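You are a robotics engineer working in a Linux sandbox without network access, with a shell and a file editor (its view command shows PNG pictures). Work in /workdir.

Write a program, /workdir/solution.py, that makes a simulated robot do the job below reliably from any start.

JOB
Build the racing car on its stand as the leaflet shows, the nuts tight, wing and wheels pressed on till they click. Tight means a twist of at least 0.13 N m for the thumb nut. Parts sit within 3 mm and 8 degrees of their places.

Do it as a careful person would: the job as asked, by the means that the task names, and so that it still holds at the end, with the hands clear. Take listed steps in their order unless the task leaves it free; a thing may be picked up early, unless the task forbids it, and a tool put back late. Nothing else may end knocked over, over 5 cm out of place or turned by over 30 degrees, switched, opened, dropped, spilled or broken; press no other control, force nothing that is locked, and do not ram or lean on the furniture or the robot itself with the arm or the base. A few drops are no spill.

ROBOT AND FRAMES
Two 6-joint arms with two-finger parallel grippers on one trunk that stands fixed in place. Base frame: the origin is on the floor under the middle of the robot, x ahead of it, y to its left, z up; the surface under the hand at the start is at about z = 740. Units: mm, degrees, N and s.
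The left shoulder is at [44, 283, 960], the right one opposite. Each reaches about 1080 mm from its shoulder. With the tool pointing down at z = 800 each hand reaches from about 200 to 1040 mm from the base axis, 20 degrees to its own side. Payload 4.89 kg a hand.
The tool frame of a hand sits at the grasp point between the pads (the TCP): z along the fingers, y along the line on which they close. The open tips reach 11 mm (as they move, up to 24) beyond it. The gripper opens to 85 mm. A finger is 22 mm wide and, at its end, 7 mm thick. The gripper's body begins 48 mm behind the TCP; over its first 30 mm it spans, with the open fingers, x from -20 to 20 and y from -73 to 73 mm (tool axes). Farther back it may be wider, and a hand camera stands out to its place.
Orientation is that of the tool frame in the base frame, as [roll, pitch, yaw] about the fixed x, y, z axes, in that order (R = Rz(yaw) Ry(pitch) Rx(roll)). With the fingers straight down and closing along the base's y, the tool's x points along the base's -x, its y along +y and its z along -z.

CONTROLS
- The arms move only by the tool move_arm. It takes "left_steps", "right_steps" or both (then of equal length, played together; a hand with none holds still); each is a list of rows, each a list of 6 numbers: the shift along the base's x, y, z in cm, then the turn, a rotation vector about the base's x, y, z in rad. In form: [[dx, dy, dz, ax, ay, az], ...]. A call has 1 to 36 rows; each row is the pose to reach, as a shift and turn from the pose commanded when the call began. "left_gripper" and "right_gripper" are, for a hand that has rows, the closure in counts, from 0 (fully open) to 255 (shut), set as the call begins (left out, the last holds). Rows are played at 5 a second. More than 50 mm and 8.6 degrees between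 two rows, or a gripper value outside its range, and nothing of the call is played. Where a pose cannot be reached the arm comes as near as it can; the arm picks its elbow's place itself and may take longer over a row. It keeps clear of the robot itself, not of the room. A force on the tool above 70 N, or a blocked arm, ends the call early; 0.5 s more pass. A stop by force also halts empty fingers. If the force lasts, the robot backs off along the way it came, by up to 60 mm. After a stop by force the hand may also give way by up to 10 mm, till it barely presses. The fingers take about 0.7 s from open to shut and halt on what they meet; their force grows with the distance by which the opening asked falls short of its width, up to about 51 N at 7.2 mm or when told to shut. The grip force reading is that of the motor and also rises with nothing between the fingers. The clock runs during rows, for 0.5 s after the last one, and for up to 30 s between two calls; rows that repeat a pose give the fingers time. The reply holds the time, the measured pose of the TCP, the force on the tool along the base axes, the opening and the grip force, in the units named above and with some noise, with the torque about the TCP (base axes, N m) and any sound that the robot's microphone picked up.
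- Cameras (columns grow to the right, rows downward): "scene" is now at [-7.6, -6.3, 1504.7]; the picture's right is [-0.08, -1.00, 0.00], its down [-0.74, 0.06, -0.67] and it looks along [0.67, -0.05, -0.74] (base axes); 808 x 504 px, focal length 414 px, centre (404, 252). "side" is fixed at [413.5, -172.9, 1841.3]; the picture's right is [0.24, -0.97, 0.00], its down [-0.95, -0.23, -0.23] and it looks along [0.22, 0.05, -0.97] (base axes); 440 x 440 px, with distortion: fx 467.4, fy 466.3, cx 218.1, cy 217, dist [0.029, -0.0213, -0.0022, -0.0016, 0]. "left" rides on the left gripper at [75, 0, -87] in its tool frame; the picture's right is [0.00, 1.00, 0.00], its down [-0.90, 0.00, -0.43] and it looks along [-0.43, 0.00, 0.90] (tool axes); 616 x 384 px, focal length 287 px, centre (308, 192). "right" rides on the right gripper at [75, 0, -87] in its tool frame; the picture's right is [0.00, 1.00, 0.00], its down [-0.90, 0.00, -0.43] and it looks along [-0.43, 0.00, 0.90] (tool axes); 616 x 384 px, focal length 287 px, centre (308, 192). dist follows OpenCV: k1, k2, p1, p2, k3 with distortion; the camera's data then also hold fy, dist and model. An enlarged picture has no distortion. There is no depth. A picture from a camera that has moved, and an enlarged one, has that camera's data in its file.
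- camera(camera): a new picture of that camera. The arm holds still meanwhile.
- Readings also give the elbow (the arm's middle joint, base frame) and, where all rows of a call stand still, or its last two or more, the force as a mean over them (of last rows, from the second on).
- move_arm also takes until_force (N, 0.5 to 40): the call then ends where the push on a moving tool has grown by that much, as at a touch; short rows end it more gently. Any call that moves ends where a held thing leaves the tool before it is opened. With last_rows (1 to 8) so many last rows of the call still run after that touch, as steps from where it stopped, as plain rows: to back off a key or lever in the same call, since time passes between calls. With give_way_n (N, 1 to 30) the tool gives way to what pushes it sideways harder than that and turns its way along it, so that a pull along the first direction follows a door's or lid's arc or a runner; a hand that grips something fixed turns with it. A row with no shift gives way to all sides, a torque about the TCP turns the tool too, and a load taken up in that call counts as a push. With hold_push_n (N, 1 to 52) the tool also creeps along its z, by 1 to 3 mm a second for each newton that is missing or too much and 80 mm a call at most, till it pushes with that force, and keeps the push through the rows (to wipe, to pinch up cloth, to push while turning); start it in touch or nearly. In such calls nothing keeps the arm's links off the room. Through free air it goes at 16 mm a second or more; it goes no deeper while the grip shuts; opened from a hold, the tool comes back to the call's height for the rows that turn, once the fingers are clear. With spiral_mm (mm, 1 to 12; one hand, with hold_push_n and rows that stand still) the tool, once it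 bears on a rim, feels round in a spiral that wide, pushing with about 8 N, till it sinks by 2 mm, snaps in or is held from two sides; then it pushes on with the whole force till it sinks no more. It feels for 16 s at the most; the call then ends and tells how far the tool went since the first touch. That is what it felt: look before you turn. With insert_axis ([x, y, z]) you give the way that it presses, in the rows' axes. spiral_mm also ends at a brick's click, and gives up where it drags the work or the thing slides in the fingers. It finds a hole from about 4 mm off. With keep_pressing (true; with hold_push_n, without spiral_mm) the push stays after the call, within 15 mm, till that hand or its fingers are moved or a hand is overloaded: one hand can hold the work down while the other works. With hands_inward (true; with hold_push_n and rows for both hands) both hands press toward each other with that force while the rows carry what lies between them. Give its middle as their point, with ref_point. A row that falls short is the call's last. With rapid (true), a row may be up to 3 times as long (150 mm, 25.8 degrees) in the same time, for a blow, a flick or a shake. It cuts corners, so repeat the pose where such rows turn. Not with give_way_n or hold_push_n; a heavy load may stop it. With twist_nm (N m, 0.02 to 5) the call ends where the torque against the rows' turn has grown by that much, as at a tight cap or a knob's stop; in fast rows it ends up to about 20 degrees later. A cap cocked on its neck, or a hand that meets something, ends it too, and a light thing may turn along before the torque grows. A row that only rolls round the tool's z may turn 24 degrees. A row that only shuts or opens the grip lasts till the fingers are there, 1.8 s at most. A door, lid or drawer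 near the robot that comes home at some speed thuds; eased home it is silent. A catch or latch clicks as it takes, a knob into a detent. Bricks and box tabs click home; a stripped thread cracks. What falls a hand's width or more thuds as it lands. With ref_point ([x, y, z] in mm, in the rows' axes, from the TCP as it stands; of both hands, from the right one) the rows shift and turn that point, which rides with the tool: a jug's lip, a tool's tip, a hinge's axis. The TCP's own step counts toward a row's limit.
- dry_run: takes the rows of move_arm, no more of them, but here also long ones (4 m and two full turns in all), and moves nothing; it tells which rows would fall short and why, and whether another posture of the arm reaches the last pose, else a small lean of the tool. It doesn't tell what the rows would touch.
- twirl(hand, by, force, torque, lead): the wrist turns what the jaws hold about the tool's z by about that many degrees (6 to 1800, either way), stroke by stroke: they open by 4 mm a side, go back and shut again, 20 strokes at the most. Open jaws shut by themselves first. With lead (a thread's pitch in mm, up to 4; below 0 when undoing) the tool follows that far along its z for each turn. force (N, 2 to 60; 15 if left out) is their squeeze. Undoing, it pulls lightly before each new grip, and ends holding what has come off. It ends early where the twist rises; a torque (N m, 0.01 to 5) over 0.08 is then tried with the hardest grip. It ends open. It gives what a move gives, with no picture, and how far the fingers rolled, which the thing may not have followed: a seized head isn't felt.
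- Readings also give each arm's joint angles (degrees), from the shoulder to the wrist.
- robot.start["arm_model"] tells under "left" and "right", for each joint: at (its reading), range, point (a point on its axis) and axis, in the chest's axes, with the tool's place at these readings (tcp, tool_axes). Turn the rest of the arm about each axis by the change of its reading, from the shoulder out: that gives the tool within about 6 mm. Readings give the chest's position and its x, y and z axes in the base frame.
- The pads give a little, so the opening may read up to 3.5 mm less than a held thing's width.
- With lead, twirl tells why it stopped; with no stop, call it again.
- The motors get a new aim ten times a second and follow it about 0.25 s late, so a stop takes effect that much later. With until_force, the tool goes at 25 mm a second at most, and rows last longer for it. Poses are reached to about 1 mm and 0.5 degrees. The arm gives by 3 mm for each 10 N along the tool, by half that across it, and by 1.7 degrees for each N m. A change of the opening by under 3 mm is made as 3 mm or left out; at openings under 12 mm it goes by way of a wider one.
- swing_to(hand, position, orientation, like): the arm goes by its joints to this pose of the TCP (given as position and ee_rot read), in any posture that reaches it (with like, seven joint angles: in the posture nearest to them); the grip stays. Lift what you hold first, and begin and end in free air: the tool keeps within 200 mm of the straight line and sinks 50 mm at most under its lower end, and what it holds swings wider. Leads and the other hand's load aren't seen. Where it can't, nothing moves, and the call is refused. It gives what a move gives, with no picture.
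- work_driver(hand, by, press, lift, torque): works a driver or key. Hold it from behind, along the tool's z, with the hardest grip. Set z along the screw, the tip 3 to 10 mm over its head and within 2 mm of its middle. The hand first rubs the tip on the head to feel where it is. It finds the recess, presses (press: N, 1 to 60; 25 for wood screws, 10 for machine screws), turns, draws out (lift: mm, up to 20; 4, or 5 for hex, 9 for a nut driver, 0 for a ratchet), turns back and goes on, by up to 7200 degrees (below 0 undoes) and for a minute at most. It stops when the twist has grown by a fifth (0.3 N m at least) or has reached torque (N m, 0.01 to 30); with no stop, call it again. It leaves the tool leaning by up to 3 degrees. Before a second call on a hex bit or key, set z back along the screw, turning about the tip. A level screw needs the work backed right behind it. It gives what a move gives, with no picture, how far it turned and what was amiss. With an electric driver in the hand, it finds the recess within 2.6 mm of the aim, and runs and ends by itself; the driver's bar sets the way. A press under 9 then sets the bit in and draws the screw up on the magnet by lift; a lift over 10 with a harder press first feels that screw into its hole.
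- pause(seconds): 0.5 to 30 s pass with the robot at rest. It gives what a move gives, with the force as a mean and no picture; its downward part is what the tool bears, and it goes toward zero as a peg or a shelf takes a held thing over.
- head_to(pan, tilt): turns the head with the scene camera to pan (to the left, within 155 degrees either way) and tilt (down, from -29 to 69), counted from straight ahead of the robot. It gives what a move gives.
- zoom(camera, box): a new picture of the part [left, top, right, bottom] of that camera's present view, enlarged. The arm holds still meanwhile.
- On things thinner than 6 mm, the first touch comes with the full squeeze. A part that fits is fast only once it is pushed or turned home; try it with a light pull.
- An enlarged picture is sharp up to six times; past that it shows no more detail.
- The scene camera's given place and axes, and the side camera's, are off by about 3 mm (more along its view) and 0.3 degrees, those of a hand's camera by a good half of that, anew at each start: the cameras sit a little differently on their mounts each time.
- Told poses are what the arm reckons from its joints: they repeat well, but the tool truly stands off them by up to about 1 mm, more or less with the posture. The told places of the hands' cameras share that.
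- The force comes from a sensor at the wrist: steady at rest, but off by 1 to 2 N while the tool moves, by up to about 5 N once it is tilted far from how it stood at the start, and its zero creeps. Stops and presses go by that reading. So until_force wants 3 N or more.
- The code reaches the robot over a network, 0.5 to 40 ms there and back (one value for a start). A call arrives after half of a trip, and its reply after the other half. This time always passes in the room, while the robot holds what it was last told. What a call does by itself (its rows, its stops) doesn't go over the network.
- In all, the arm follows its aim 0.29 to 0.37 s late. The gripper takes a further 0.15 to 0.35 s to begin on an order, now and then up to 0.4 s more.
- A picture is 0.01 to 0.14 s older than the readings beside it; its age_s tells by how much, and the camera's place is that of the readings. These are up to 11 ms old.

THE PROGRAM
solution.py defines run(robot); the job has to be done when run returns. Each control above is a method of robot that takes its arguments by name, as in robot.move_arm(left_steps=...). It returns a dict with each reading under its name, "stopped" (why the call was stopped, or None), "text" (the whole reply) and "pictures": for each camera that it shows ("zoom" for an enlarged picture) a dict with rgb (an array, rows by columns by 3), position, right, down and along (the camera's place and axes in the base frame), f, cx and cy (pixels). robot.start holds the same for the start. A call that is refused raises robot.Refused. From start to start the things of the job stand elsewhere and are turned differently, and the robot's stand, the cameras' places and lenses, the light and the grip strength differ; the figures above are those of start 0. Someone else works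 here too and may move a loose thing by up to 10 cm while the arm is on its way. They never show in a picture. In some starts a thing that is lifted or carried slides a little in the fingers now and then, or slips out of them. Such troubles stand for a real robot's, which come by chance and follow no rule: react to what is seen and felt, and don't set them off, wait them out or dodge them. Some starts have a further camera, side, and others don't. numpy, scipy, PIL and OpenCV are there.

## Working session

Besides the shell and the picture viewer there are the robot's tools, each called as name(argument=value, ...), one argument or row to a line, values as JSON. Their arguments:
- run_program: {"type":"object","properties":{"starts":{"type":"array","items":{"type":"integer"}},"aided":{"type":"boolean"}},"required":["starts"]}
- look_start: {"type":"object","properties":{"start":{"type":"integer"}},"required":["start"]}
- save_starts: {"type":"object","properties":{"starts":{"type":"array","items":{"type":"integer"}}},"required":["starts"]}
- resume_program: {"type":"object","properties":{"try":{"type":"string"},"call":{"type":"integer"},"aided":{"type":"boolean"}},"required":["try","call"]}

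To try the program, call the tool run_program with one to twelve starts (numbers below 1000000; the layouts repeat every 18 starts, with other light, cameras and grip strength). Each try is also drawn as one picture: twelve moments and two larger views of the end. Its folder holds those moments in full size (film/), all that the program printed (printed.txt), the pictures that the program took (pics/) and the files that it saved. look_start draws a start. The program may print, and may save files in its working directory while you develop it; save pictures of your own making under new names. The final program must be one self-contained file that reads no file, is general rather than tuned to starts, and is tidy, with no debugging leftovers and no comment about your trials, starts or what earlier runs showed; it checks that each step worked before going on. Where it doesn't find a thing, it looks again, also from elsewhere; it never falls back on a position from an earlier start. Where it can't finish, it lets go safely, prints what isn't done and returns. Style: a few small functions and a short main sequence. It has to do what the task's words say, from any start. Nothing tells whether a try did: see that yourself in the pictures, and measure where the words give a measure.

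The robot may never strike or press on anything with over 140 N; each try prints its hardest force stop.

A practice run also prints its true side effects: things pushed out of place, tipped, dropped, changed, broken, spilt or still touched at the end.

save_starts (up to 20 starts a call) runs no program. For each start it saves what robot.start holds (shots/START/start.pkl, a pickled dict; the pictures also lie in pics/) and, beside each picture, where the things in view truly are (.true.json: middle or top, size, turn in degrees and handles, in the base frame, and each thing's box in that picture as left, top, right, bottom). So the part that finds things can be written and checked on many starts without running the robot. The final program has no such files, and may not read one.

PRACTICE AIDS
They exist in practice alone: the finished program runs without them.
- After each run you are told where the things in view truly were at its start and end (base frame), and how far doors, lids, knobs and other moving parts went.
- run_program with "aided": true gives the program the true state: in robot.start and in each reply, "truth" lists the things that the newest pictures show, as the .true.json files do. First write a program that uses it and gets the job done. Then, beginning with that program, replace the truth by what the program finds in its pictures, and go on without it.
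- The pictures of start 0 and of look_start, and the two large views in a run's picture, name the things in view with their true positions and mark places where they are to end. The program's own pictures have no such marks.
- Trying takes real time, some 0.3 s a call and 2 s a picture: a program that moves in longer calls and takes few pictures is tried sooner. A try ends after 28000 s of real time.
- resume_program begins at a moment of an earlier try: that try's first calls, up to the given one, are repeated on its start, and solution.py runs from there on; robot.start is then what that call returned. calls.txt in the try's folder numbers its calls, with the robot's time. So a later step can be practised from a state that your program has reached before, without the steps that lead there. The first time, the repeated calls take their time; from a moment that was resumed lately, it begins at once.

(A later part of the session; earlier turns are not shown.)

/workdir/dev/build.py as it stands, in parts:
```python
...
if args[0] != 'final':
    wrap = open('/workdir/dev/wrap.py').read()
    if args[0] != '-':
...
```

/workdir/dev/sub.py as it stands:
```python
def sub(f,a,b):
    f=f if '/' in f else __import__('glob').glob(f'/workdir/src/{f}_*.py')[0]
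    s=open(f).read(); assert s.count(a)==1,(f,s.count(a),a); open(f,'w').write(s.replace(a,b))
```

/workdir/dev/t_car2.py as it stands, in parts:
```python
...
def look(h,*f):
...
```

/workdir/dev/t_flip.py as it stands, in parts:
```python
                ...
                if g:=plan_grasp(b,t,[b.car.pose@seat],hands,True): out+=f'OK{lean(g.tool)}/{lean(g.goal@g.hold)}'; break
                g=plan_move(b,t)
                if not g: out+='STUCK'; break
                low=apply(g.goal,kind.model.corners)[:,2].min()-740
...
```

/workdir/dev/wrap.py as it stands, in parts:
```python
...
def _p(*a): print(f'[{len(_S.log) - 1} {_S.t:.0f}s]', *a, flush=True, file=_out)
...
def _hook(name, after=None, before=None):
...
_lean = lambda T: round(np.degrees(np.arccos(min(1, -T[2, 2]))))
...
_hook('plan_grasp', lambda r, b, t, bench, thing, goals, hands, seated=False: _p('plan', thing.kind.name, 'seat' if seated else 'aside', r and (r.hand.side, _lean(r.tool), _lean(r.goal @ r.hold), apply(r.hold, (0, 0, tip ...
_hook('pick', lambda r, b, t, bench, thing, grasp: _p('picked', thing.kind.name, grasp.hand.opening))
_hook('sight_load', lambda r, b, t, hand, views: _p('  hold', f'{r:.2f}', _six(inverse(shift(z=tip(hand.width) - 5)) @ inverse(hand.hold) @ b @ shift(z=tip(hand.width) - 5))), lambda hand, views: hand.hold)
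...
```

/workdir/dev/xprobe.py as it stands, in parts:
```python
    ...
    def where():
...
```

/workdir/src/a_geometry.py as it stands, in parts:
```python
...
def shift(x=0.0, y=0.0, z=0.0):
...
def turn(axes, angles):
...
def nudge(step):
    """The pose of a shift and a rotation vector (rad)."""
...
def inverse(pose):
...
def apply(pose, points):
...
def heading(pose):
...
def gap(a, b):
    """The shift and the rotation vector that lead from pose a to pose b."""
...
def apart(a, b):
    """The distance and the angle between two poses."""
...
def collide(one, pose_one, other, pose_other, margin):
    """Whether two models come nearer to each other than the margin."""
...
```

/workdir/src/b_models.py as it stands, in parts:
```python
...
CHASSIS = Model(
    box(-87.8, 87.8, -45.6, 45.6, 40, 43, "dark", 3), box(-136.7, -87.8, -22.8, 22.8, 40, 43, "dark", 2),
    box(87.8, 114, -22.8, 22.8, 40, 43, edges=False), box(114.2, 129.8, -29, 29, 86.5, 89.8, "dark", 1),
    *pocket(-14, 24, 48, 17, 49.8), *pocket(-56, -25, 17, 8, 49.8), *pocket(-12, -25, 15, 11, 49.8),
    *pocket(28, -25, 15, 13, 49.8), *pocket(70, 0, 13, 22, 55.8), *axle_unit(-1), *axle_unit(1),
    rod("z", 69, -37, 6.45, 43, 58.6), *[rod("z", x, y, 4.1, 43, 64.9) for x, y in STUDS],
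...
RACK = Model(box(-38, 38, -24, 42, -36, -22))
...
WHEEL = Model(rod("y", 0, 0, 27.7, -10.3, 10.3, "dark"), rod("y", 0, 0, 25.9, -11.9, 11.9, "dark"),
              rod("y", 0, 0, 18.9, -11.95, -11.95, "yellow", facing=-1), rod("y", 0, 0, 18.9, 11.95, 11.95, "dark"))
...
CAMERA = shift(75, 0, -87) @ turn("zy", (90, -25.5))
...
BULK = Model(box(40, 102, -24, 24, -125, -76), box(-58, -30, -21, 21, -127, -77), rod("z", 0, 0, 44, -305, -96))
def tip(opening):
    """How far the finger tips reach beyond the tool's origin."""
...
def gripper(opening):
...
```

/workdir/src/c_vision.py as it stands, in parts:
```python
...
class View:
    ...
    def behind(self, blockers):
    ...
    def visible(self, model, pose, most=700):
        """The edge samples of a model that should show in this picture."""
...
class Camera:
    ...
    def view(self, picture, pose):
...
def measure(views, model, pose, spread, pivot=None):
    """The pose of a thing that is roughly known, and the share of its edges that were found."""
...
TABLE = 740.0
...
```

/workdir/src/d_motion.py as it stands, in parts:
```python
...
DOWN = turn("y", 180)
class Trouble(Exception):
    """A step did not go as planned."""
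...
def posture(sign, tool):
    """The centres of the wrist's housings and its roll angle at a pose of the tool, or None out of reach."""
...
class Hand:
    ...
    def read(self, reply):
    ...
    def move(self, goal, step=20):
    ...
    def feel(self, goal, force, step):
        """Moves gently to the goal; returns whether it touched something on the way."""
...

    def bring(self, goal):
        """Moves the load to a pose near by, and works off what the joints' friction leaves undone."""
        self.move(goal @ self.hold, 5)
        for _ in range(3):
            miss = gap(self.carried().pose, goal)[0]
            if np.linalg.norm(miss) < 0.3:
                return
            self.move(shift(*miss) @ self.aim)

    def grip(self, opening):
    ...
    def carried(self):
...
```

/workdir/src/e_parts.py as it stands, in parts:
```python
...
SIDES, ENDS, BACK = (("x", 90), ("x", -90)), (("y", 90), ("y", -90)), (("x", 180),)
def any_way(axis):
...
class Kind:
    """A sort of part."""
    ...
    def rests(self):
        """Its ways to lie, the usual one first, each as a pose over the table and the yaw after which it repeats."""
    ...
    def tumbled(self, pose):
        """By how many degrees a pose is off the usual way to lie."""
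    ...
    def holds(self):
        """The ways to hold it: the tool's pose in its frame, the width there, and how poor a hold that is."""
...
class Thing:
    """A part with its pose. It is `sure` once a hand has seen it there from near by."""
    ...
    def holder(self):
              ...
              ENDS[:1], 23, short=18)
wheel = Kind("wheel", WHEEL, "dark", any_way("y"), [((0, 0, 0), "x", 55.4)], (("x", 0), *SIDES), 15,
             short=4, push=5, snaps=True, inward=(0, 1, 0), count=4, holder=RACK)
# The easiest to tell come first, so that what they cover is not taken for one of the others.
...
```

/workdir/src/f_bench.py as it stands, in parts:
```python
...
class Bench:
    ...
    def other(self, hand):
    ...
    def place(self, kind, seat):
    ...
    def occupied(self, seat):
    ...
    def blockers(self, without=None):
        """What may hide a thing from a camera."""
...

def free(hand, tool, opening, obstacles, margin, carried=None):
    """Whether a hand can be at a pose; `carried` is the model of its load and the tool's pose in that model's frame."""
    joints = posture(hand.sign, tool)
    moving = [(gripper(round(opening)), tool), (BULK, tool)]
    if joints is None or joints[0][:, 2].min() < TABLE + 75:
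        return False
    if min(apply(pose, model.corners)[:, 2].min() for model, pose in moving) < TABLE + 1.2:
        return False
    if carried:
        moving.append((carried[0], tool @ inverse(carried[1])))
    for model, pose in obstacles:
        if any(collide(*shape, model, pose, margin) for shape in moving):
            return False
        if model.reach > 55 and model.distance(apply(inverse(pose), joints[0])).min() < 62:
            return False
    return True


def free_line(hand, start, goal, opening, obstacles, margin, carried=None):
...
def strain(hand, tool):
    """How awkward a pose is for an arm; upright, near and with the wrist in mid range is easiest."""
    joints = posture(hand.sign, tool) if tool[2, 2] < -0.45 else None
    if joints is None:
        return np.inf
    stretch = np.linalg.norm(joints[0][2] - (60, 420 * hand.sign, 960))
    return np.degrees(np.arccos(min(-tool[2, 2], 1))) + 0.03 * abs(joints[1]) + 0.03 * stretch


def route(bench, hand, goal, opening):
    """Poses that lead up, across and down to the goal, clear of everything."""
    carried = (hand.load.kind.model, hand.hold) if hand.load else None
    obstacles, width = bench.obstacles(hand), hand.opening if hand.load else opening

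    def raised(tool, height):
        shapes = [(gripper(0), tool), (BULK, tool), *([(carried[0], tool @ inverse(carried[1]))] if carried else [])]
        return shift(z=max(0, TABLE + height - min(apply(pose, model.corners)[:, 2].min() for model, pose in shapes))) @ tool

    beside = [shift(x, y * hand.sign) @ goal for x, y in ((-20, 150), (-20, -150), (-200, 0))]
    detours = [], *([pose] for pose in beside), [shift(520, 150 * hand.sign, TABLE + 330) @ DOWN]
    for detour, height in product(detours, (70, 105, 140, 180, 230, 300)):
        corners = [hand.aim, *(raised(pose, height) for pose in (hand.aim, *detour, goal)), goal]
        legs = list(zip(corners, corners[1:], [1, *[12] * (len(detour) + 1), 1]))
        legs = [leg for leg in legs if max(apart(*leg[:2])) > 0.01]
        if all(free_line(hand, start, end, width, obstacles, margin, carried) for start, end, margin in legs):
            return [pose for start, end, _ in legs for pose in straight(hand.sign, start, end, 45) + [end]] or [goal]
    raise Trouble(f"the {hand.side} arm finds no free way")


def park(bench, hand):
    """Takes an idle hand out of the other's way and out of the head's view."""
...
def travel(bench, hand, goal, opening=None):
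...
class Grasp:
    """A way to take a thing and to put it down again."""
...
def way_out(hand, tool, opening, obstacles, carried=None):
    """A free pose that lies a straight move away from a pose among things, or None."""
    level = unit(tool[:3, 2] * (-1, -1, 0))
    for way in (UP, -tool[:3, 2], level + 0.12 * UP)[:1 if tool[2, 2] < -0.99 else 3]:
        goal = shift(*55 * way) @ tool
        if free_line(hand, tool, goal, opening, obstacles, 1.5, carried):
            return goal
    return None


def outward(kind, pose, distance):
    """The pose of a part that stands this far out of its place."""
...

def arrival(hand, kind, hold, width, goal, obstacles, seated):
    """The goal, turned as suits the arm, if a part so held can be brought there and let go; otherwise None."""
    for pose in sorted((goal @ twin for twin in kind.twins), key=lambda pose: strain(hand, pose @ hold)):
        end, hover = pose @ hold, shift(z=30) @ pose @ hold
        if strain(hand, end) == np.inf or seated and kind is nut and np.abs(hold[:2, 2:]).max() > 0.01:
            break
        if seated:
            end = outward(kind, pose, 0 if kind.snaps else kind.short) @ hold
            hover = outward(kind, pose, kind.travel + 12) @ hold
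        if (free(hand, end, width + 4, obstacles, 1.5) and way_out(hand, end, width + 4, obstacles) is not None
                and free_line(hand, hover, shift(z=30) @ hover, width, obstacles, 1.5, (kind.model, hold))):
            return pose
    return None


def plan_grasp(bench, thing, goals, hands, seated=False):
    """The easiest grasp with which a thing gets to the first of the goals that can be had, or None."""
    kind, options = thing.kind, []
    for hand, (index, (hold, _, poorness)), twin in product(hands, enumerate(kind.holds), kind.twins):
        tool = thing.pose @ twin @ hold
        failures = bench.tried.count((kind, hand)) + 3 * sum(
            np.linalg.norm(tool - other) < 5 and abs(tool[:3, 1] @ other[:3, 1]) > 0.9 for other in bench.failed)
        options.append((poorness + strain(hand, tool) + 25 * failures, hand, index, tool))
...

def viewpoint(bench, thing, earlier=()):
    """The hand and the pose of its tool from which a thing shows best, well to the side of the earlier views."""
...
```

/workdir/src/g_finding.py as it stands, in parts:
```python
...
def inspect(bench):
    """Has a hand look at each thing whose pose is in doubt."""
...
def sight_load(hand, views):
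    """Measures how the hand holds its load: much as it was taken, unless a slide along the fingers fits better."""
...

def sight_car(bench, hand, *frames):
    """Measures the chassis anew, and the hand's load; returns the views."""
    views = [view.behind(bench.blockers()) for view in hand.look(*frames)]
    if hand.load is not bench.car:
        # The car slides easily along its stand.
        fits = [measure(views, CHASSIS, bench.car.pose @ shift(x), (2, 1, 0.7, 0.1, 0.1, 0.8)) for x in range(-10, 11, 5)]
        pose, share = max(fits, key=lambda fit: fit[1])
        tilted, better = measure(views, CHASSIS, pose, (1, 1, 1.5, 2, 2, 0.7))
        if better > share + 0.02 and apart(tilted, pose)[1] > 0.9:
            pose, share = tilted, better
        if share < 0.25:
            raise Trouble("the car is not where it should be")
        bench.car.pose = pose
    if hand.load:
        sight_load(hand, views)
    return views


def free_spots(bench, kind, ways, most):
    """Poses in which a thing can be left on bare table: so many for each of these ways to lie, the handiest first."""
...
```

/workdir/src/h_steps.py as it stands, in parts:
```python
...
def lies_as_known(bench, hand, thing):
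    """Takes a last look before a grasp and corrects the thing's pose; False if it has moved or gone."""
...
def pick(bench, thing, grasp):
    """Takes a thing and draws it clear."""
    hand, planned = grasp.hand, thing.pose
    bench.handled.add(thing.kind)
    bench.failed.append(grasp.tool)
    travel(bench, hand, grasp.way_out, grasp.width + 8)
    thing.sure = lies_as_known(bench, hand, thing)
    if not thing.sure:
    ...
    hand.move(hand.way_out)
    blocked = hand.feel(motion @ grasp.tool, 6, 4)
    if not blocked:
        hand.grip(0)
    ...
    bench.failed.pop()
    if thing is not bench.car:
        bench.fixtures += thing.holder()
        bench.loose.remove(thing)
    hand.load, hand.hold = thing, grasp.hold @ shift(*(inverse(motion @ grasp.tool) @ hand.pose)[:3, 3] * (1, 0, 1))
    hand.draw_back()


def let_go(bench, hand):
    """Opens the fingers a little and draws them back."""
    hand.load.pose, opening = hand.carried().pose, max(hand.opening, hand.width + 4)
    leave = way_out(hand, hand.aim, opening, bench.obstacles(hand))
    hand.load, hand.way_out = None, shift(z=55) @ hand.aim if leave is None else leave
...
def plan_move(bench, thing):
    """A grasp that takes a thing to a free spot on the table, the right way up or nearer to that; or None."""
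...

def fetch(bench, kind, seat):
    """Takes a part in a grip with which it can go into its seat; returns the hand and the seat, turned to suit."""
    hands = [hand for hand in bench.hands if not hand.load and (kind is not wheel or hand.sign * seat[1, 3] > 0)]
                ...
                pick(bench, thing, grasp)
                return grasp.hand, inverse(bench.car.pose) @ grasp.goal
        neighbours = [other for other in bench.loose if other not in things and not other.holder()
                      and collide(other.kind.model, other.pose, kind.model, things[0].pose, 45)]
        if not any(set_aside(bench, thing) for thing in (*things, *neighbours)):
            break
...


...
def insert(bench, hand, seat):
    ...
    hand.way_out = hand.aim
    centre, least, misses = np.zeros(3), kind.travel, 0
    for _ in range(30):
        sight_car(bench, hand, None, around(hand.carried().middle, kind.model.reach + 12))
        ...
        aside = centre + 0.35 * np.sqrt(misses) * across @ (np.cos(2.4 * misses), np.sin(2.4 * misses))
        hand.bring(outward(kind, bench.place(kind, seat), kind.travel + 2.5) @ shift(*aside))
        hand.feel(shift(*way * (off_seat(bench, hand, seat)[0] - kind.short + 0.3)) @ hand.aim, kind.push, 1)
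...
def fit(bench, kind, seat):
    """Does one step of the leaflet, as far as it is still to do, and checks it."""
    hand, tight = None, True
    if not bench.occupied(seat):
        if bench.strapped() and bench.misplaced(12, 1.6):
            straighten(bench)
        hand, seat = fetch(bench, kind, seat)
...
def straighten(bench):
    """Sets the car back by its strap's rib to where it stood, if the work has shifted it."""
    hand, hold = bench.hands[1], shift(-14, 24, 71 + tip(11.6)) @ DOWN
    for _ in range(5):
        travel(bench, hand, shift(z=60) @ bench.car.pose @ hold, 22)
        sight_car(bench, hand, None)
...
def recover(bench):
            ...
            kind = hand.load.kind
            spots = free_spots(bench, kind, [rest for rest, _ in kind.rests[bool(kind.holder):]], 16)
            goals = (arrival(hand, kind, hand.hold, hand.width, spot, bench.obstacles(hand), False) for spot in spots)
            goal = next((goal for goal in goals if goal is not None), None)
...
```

```bash
cd /workdir/dev; export OMP_NUM_THREADS=1; cp -r ../src /tmp/src_before10; cat > /tmp/e.py <<'E'
from sub import sub
# 1. vernier
sub('d','''    def bring(self, goal):
        """Moves the load to a pose near by, and works off what the joints' friction leaves undone."""
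        self.move(goal @ self.hold, 5)
        for _ in range(3):
            miss = gap(self.carried().pose, goal)[0]
            if np.linalg.norm(miss) < 0.3:
                return
            self.move(shift(*miss) @ self.aim)
''','''    def bring(self, goal, way):
        """Lines the load up with a pose near by, as seen along a way.

        The tool goes in steps of about a millimetre; what is left over is made up for by a slight tilt.
        """
        self.move(goal @ self.hold, 5)
        for _ in range(3):
            here = self.carried().pose
            miss = np.cross(way, np.cross(gap(here, goal)[0], way))
            steps, axis = np.where(np.abs(miss) > 0.8, miss, 0), self.pose[:3, 2]
            lever = axis @ gap(self.pose, here)[0]
            tilt = np.cross(axis, miss - steps) / lever
            if not steps.any() and np.linalg.norm(tilt) < max(0.2 / lever, 0.005):
                return
            self.move(shift(*steps) @ self.aim @ nudge([0, 0, 0, *tilt @ self.aim[:3, :3]]))
''')
sub('h','''    centre, least, misses = np.zeros(3), kind.travel, 0
''','''    centre, least, misses = np.zeros(3), kind.travel - 1.5, 0
''')
sub('h','''kind.travel + 2.5) @ shift(*aside))''','''kind.travel + 2.5) @ shift(*aside), way)''')
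# 2. chassis
sub('g','''def sight_car(bench, hand, *frames):
    """Measures the chassis anew, and the hand's load; returns the views."""
    views = [view.behind(bench.blockers()) for view in hand.look(*frames)]
    if hand.load is not bench.car:
        # The car slides easily along its stand.
        fits = [measure(views, CHASSIS, bench.car.pose @ shift(x), (2, 1, 0.7, 0.1, 0.1, 0.8)) for x in range(-10, 11, 5)]
        pose, share = max(fits, key=lambda fit: fit[1])
        tilted, better = measure(views, CHASSIS, pose, (1, 1, 1.5, 2, 2, 0.7))
        if better > share + 0.02 and apart(tilted, pose)[1] > 0.9:
            pose, share = tilted, better
        if share < 0.25:
            raise Trouble("the car is not where it should be")
        bench.car.pose = pose
''','''def sight_chassis(car, views):
    """Measures the chassis, which may have slid along its stand or have ridden up on a cheek.

    The fewer edges show, the better either has to fit to be believed.
    """
    pose = level = shift(*car.pose[:3, 3]) @ turn("z", heading(car.pose))
    doubt, share = 8 / (1 + sum(len(view.visible(CHASSIS, level)) for view in views)), 0
    for slide in sorted(range(-40, 41, 5), key=abs):
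        if abs(slide) <= 10 or share < 0.4:
            slid, better = measure(views, CHASSIS, level @ shift(slide), (2, 1, 0.7, 0.1, 0.1, 0.8))
            if better > share + doubt * bool(slide):
                pose, share = slid, better
    tilted, better = measure(views, CHASSIS, pose, (1, 1, 1.5, 2, 2, 0.7))
    if better > share + doubt + 0.015 and apart(tilted, pose)[1] > 0.9:
        pose, share = tilted, better
    car.sure = share > 0.3
    if not car.sure:
        raise Trouble("the car is not where it should be")
    car.pose = pose


def sight_car(bench, hand, *frames):
    """Measures the chassis anew, and the hand's load; returns the views."""
    views = [view.behind(bench.blockers()) for view in hand.look(*frames)]
    if hand.load is not bench.car:
        sight_chassis(bench.car, views)
''')
sub('h','''    hand, tight = None, True
    if not bench.occupied(seat):
''','''    hand, tight = None, True
    inspect(bench)
    if not bench.occupied(seat):
''')
sub('h','''    hand, hold = bench.hands[1], shift(-14, 24, 71 + tip(11.6)) @ DOWN
''','''    hand, hold = bench.hands[1], shift(-14, 24, 71 + tip(11.6)) @ DOWN
    inspect(bench)
''')
# 3, 5. which holds suit a seat
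sub('e','''wheel = Kind("wheel", WHEEL, "dark", any_way("y"), [((0, 0, 0), "x", 55.4)], (("x", 0), *SIDES), 15,
             short=4, push=5, snaps=True, inward=(0, 1, 0), count=4, holder=RACK)''','''wheel = Kind("wheel", WHEEL, "dark", any_way("y"), [((0, 0, 0), "x", 55.4), ((0, 0, 21), "y", 23.8)],
             (("x", 0), *SIDES), 15, short=4, push=5, snaps=True, inward=(0, 1, 0), count=4, holder=RACK)''')
sub('f','''def arrival(hand, kind, hold, width, goal, obstacles, seated):
    """The goal, turned as suits the arm, if a part so held can be brought there and let go; otherwise None."""
    for pose in sorted((goal @ twin for twin in kind.twins), key=lambda pose: strain(hand, pose @ hold)):
        end, hover = pose @ hold, shift(z=30) @ pose @ hold
        if strain(hand, end) == np.inf or seated and kind is nut and np.abs(hold[:2, 2:]).max() > 0.01:
            break
        if seated:
            end = outward(kind, pose, 0 if kind.snaps else kind.short) @ hold
            hover = outward(kind, pose, kind.travel + 12) @ hold
        if (free(hand, end, width + 4, obstacles, 1.5) and way_out(hand, end, width + 4, obstacles) is not None
''','''def suits_seat(kind, hold):
    """Whether a part can be fitted in this hold.

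    No finger may lie across its way, a nut must turn with the wrist, and the wing must not hide the car.
    """
    return not (abs(hold[:3, 1] @ kind.inward) > 0.5 or kind is nut and np.abs(hold[:2, 2:]).max() > 0.01
                or kind is wing and (hold @ CAMERA)[0, 3] > 30)


def arrival(hand, kind, hold, width, goal, obstacles, seated):
    """The goal, turned as suits the arm, if a part so held can be brought there and let go; otherwise None."""
    for pose in sorted((goal @ twin for twin in kind.twins), key=lambda pose: strain(hand, pose @ hold)):
        end, hover = pose @ hold, shift(z=30) @ pose @ hold
        if strain(hand, end) == np.inf or seated and not suits_seat(kind, hold):
            break
        if seated:
            end = outward(kind, pose, 0 if kind.snaps else kind.short) @ hold
            hover = outward(kind, pose, kind.travel + 12) @ hold
        if (abs(end[2, 1]) < 0.55 and free(hand, end, width + 4, obstacles, 1.5)
                and way_out(hand, end, width + 4, obstacles) is not None
''')
# 6. exits
sub('f','''    joints = posture(hand.sign, tool) if tool[2, 2] < -0.45 else None
    if joints is None:
        return np.inf
    stretch = np.linalg.norm(joints[0][2] - (60, 420 * hand.sign, 960))
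    return np.degrees(np.arccos(min(-tool[2, 2], 1))) + 0.03 * abs(joints[1]) + 0.03 * stretch
''','''    joints = posture(hand.sign, tool) if tool[2, 2] < -0.45 else None
    stretch = np.linalg.norm(joints[0][2, :2] - (60, 420 * hand.sign)) if joints else 0
    if stretch < 230:
        return np.inf
    return np.degrees(np.arccos(min(-tool[2, 2], 1))) + 0.03 * abs(joints[1]) + 0.03 * stretch
''')
sub('f','''        if free_line(hand, tool, goal, opening, obstacles, 1.5, carried):
            return goal
''','''        if strain(hand, goal) < np.inf and free_line(hand, tool, goal, opening, obstacles, 1.5, carried):
            return goal
''')
sub('f','''    obstacles, width = bench.obstacles(hand), hand.opening if hand.load else opening

    def raised(tool, height):
        shapes = [(gripper(0), tool), (BULK, tool), *([(carried[0], tool @ inverse(carried[1]))] if carried else [])]
        return shift(z=max(0, TABLE + height - min(apply(pose, model.corners)[:, 2].min() for model, pose in shapes))) @ tool
''','''    width = hand.opening if hand.load else opening
    # A part that has just fallen cannot be where the hand is.
    guessed = next((thing for thing in bench.loose if not thing.sure and collide(
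        thing.kind.model, thing.pose, gripper(round(width)), hand.aim, 2)), None)
    obstacles = bench.obstacles(hand, guessed)

    def raised(tool, height):
        lowest = min(apply(pose, model.corners)[:, 2].min() for model, pose in moving_shapes(tool, 0, carried))
        return shift(z=max(0, TABLE + height - lowest)) @ tool
''')
sub('f','''def free(hand, tool, opening, obstacles, margin, carried=None):
    """Whether a hand can be at a pose; `carried` is the model of its load and the tool's pose in that model's frame."""
    joints = posture(hand.sign, tool)
    moving = [(gripper(round(opening)), tool), (BULK, tool)]
    if joints is None or joints[0][:, 2].min() < TABLE + 75:
        return False
    if min(apply(pose, model.corners)[:, 2].min() for model, pose in moving) < TABLE + 1.2:
        return False
    if carried:
        moving.append((carried[0], tool @ inverse(carried[1])))
''','''def moving_shapes(tool, opening, carried=None):
    """The models and poses of a hand; `carried` is the model of its load and the tool's pose in that model's frame."""
    load = [(carried[0], tool @ inverse(carried[1]))] if carried else []
    return [(gripper(round(opening)), tool), (BULK, tool), *load]


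def free(hand, tool, opening, obstacles, margin, carried=None):
    """Whether a hand can be at a pose."""
    joints, moving = posture(hand.sign, tool), moving_shapes(tool, opening, carried)
    if joints is None or joints[0][:, 2].min() < TABLE + 75:
        return False
    if min(apply(pose, model.corners)[:, 2].min() for model, pose in moving[:2]) < TABLE + 1.2:
        return False
''')
# 4. grasps and hand-over
a=open('/workdir/src/f_bench.py').read(); i=a.index('def plan_grasp('); j=a.index('def viewpoint(')
a=a[:i]+'''def grips_on(bench, thing, hands):
    """All ways to grip a thing where it is, the easiest first: the cost, the hand, the hold's number and the tool."""
    kind, options = thing.kind, []
    for hand, (index, (hold, _, poorness)), twin in product(hands, enumerate(kind.holds), kind.twins):
        tool = thing.pose @ twin @ hold
        failures = bench.tried.count((kind, hand)) + 3 * sum(
            np.linalg.norm(tool - other) < 5 and abs(tool[:3, 1] @ other[:3, 1]) > 0.9 for other in bench.failed)
        options.append((poorness + strain(hand, tool) + 25 * failures, hand, index, tool))
    return sorted((option for option in options if option[0] < np.inf), key=lambda option: option[0])


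def departure(hand, thing, index, tool, obstacles):
    """The way out with a thing from a pose at which it is gripped, or None if there is no room to take it so."""
    model, (hold, width, _) = thing.kind.model, thing.kind.holds[index]
    if not (free(hand, tool, width + 8, obstacles, 2) and free(hand, tool, width, [], 0)):
        return None
    # A thing lifts freely off what it stands in or leans against.
    untouched = [shape for shape in obstacles if not collide(model, thing.pose, *shape, 2)]
    return way_out(hand, tool, width + 8, untouched, (model, hold))


def plan_grasp(bench, thing, goals, hands, seated=False):
    """The easiest grasp with which a thing gets to the first of the goals that can be had, or None."""
    kind, options = thing.kind, grips_on(bench, thing, hands)
    obstacles = {hand: bench.obstacles(hand, thing) for hand in hands}

    @cache
    def exit_pose(rank):
        _, hand, index, tool = options[rank]
        return departure(hand, thing, index, tool, obstacles[hand])

    for wish in goals:
        best, least, endings = None, np.inf, {}
        for rank, (cost, hand, index, tool) in enumerate(options):
            hold, width, _ = kind.holds[index]
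            if cost + 20 >= least or not seated and exit_pose(rank) is None:
                continue
            if (hand, index) not in endings:
                endings[hand, index] = arrival(hand, kind, hold, width, wish, obstacles[hand], seated)
            goal = endings[hand, index]
            if goal is not None and cost + strain(hand, goal @ hold) < least and exit_pose(rank) is not None:
                best, least = Grasp(hand, hold, width, tool, exit_pose(rank), goal), cost + strain(hand, goal @ hold)
        if best:
            return best
    return None


def offers(bench, thing, givers, point):
    """Different grasps with which a hand, leaning to its own side, holds a thing out at a point, as upright as can be."""
    kind, obstacles, offered = thing.kind, bench.shapes(thing), []
    for _, hand, index, tool in grips_on(bench, thing, givers):
        hold, width, _ = kind.holds[index]
        if any(other is hand and np.less(apart(tool, like), (6, 20)).all() for other, like in offered):
            continue
        if (exit_pose := departure(hand, thing, index, tool, obstacles)) is not None:
            offered.append((hand, tool))
            for lean in (45, 60):
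                ways = [turn("zx", (roll, -lean * hand.sign)) @ DOWN @ inverse(hold) for roll in range(0, 360, 15)]
                way = min(ways, key=kind.tumbled)
                goal = shift(*point - apply(way, kind.model.middle)) @ way
                if strain(hand, goal @ hold) < np.inf and free(hand, goal @ hold, width, obstacles, 12):
                    yield Grasp(hand, hold, width, tool, exit_pose, goal)


def plan_handover(bench, thing, goal, takers, point):
    """The grasps with which one hand takes a tumbled thing and the other takes it over for its seat, or None."""
    kind, obstacles = thing.kind, bench.shapes(thing)

    @cache
    def ending(hand, index):
        return arrival(hand, kind, *kind.holds[index][:2], goal, obstacles, True)

    for first in islice(offers(bench, thing, [bench.other(hand) for hand in takers], point), 40):
        held, offered = Thing(kind, first.goal), first.goal @ first.hold
        giver = moving_shapes(offered, first.width + 8)
        for _, hand, index, tool in grips_on(bench, held, [bench.other(first.hand)]):
            hold, width, poorness = kind.holds[index]
            if poorness > 22 or not free(hand, tool, width + 8, giver, 4) or ending(hand, index) is None:
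                continue
            exit_pose = departure(hand, held, index, tool, obstacles + giver)
            taker = moving_shapes(tool, width, (kind.model, inverse(held.pose) @ tool))
            if exit_pose is not None and way_out(first.hand, offered, first.width + 4, taker) is not None:
                return first, Grasp(hand, hold, width, tool, exit_pose, ending(hand, index))
    return None


'''+a[j:]
open('/workdir/src/f_bench.py','w').write(a)
sub('h','''    """Takes a thing and draws it clear."""
    hand, planned = grasp.hand, thing.pose
''','''    """Takes a thing, from where it lies or from the other hand, and draws it clear."""
    hand, giver, planned = grasp.hand, bench.other(grasp.hand), thing.pose
''')
sub('h','thing.sure = lies_as_known(bench, hand, thing)','thing.sure = giver.load is thing or lies_as_known(bench, hand, thing)')
sub('h','''    blocked = hand.feel(motion @ grasp.tool, 6, 4)
''','''    blocked = hand.feel(motion @ grasp.tool, 6, 4) and apart(hand.pose, motion @ grasp.tool)[0] > 2
''')
sub('h','''    if thing is not bench.car:
        bench.fixtures += thing.holder()
        bench.loose.remove(thing)
    hand.load, hand.hold = thing, grasp.hold @ shift(*(inverse(motion @ grasp.tool) @ hand.pose)[:3, 3] * (1, 0, 1))
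''','''    hand.load, hand.hold = thing, grasp.hold @ shift(*(inverse(motion @ grasp.tool) @ hand.pose)[:3, 3] * (1, 0, 1))
    if giver.load is thing:
        let_go(bench, giver)
        park(bench, giver)
    elif thing is not bench.car:
        bench.fixtures += thing.holder()
        bench.loose.remove(thing)
''')
sub('h','''def fetch(bench, kind, seat):
''','''def hand_over(bench, thing, seat, takers):
    """Has one hand take a tumbled thing and the other take it from there; returns that grasp, or None."""
    for hand in bench.hands:
        park(bench, hand)
    for spot in free_spots(bench, thing.kind, [thing.kind.rests[-1][0]], 1):
        if grasps := plan_handover(bench, thing, bench.place(thing.kind, seat), takers, (*spot[:2, 3], TABLE + 120)):
            first, second = grasps
            pick(bench, thing, first)
            travel(bench, first.hand, first.goal @ first.hand.hold)
            sight_load(first.hand, first.hand.look(None))
            first.hand.move(first.goal @ first.hand.hold)
            thing.pose = first.goal
            pick(bench, thing, second)
            return second
    return None


def fetch(bench, kind, seat):
''')
sub('h','''                return grasp.hand, inverse(bench.car.pose) @ grasp.goal
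        neighbours''','''                return grasp.hand, inverse(bench.car.pose) @ grasp.goal
        if kind.tumbled(things[0].pose) > 30 and (grasp := hand_over(bench, things[0], seat, hands)):
            return grasp.hand, inverse(bench.car.pose) @ grasp.goal
        neighbours''')
sub('h','''            spots = free_spots(bench, kind, [rest for rest, _ in kind.rests[bool(kind.holder):]], 16)
''','''            rests = [rest for rest, _ in kind.rests[bool(kind.holder):]]
            spots = free_spots(bench, kind, chain(rests, *map(kind.leaning, rests)), 16)
''')
sub('/workdir/dev/wrap.py',"_hook('pick',","_hook('plan_handover', lambda r, b, t, bench, thing, *a: _p('plan', thing.kind.name, 'over', r and [(g.hand.side, _lean(g.tool), _lean(g.goal @ g.hold), apply(g.hold, (0, 0, tip(g.width))).round(1)) for g in r], f'{t:.1f}s'))\n_hook('pick',")
sub('/workdir/dev/t_flip.py',"                g=plan_move(b,t)\n","""                if kind.tumbled(t.pose)>30 and (h:=plan_handover(b,t,b.car.pose@seat,hands,(b.stand[0,3]-220,0,860))): out+='OVER '+' '.join(f'{g.hand.side[0]}{lean(g.tool)}/{lean(g.goal@g.hold)}{apply(g.hold,(0,0,tip(g.width))).round()}' for g in h); break
                g=plan_move(b,t)
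""")
E
PYTHONPATH=.:$PYTHONPATH python3 /tmp/e.py; python3 build.py -; (timeout 570 python3 t_flip.py battery strap bumper aerial wheel > /tmp/f1.txt 2>&1 &) ; timeout 570 python3 t_flip.py wing servo motor controller receiver nut > /tmp/f2.txt 2>&1; sleep 3; cat /tmp/f1.txt /tmp/f2.txt | sed 's/  */ /g'
```

```text
built ['-']
wheel 1 OK0/0 || 0>0(0/0) OK0/0 5s
wheel 2 90>0(45/47) OK0/0 || 90>0(45/47) OK0/0 282s
wheel 3 OK45/45 || OK30/60 5s
battery 1 90>60(45/52 h4) OK0/0 || 90>60(45/52 h4) OK0/0 38s
battery 2 OK60/30 || OK60/30 3s
battery 3 180>60(60/60 h4) OK60/30 || OVER l30/45[-1. 0. 14.] r60/45[-37. 0. 16.] 28s
strap 1 101>60(46/52 h4) OK15/15 || 101>60(61/41 h4) OK15/15 18s
strap 2 OVER r15/60[0. 0. 3.] l60/45[-21. 0. 12.] || OVER l15/60[0. 0. 3.] r60/45[-21. 0. 12.] 5s
aerial 1 STUCK || STUCK 12s
bumper 1 90>60(45/52 h4) OK0/0 || 90>60(45/52 h4) OK0/0 33s
wing 1 OVER r30/45[ 5. -11. 4.] l30/45[ 5. -41. 5.] || OK30/60 2s
wing 2 OK60/30 || OK45/45 1s
wing 3 OK60/30 || OK60/30 0s
wing 4 180>60(60/60 h4) OK45/45 || 180>90(45/45) OK45/45 27s
servo 1 OVER r0/45[-0. -6. 16.] l45/0[ 0. 0. 10.] || OVER l0/45[-0. -6. 16.] r45/0[ 0. 0. 10.] 1s
servo 2 OVER r0/45[ 0. 6. 16.] l45/0[ 0. 0. 10.] || OVER l0/45[ 0. 6. 16.] r45/0[ 0. 0. 10.] 0s
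servo 3 OK60/30 || OK60/30 1s
servo 4 OK49/30 || OVER l19/60[12. -0. 14.] r30/0[-7. 0. 10.] 6s
motor 1 OVER r0/45[ 0. 9. 13.] l45/0[ 0. 0. 16.] || OVER l0/45[ 0. 9. 13.] r45/0[ 0. 0. 16.] 3s
controller 1 OK60/30 || OVER l0/45[ 0. 9. 13.] r45/0[0. 0. 7.] 1s
controller 2 OK60/30 || OK60/30 1s
controller 3 180>90(30/60) OK60/30 || 180>90(30/60) OK60/30 38s
receiver 1 OVER r0/45[-0. -9. 12.] l45/0[0. 0. 9.] || OVER l0/45[-0. -9. 12.] r45/0[0. 0. 9.] 1s
receiver 2 OVER r0/45[ 0. 9. 13.] l45/0[0. 0. 9.] || OVER l0/45[ 0. 9. 13.] r45/0[0. 0. 9.] 1s
receiver 3 OK60/30 || OK60/30 1s
receiver 4 90>0(45/45) 0>0(0/0) OK0/0 || 90>0(45/45 h4) 0>0(0/0) OK0/0 24s
receiver 5 180>90(30/60) OVER r0/45[-0. -9. 12.] l45/0[0. 0. 9.] || 180>90(30/60) OVER r0/45[-0. -9. 12.] l45/0[0. 0. 9.] 18s
thumb nut 1 90>0(45/45 h4) OK0/0 || 90>0(30/60 h4) OK0/0 168s
```

```bash
cd /workdir && wc -l src/*
```

```text
  176 src/a_geometry.py
  114 src/b_models.py
  305 src/c_vision.py
  176 src/d_motion.py
  131 src/e_parts.py
  301 src/f_bench.py
  239 src/g_finding.py
  413 src/h_steps.py
 1855 total
```

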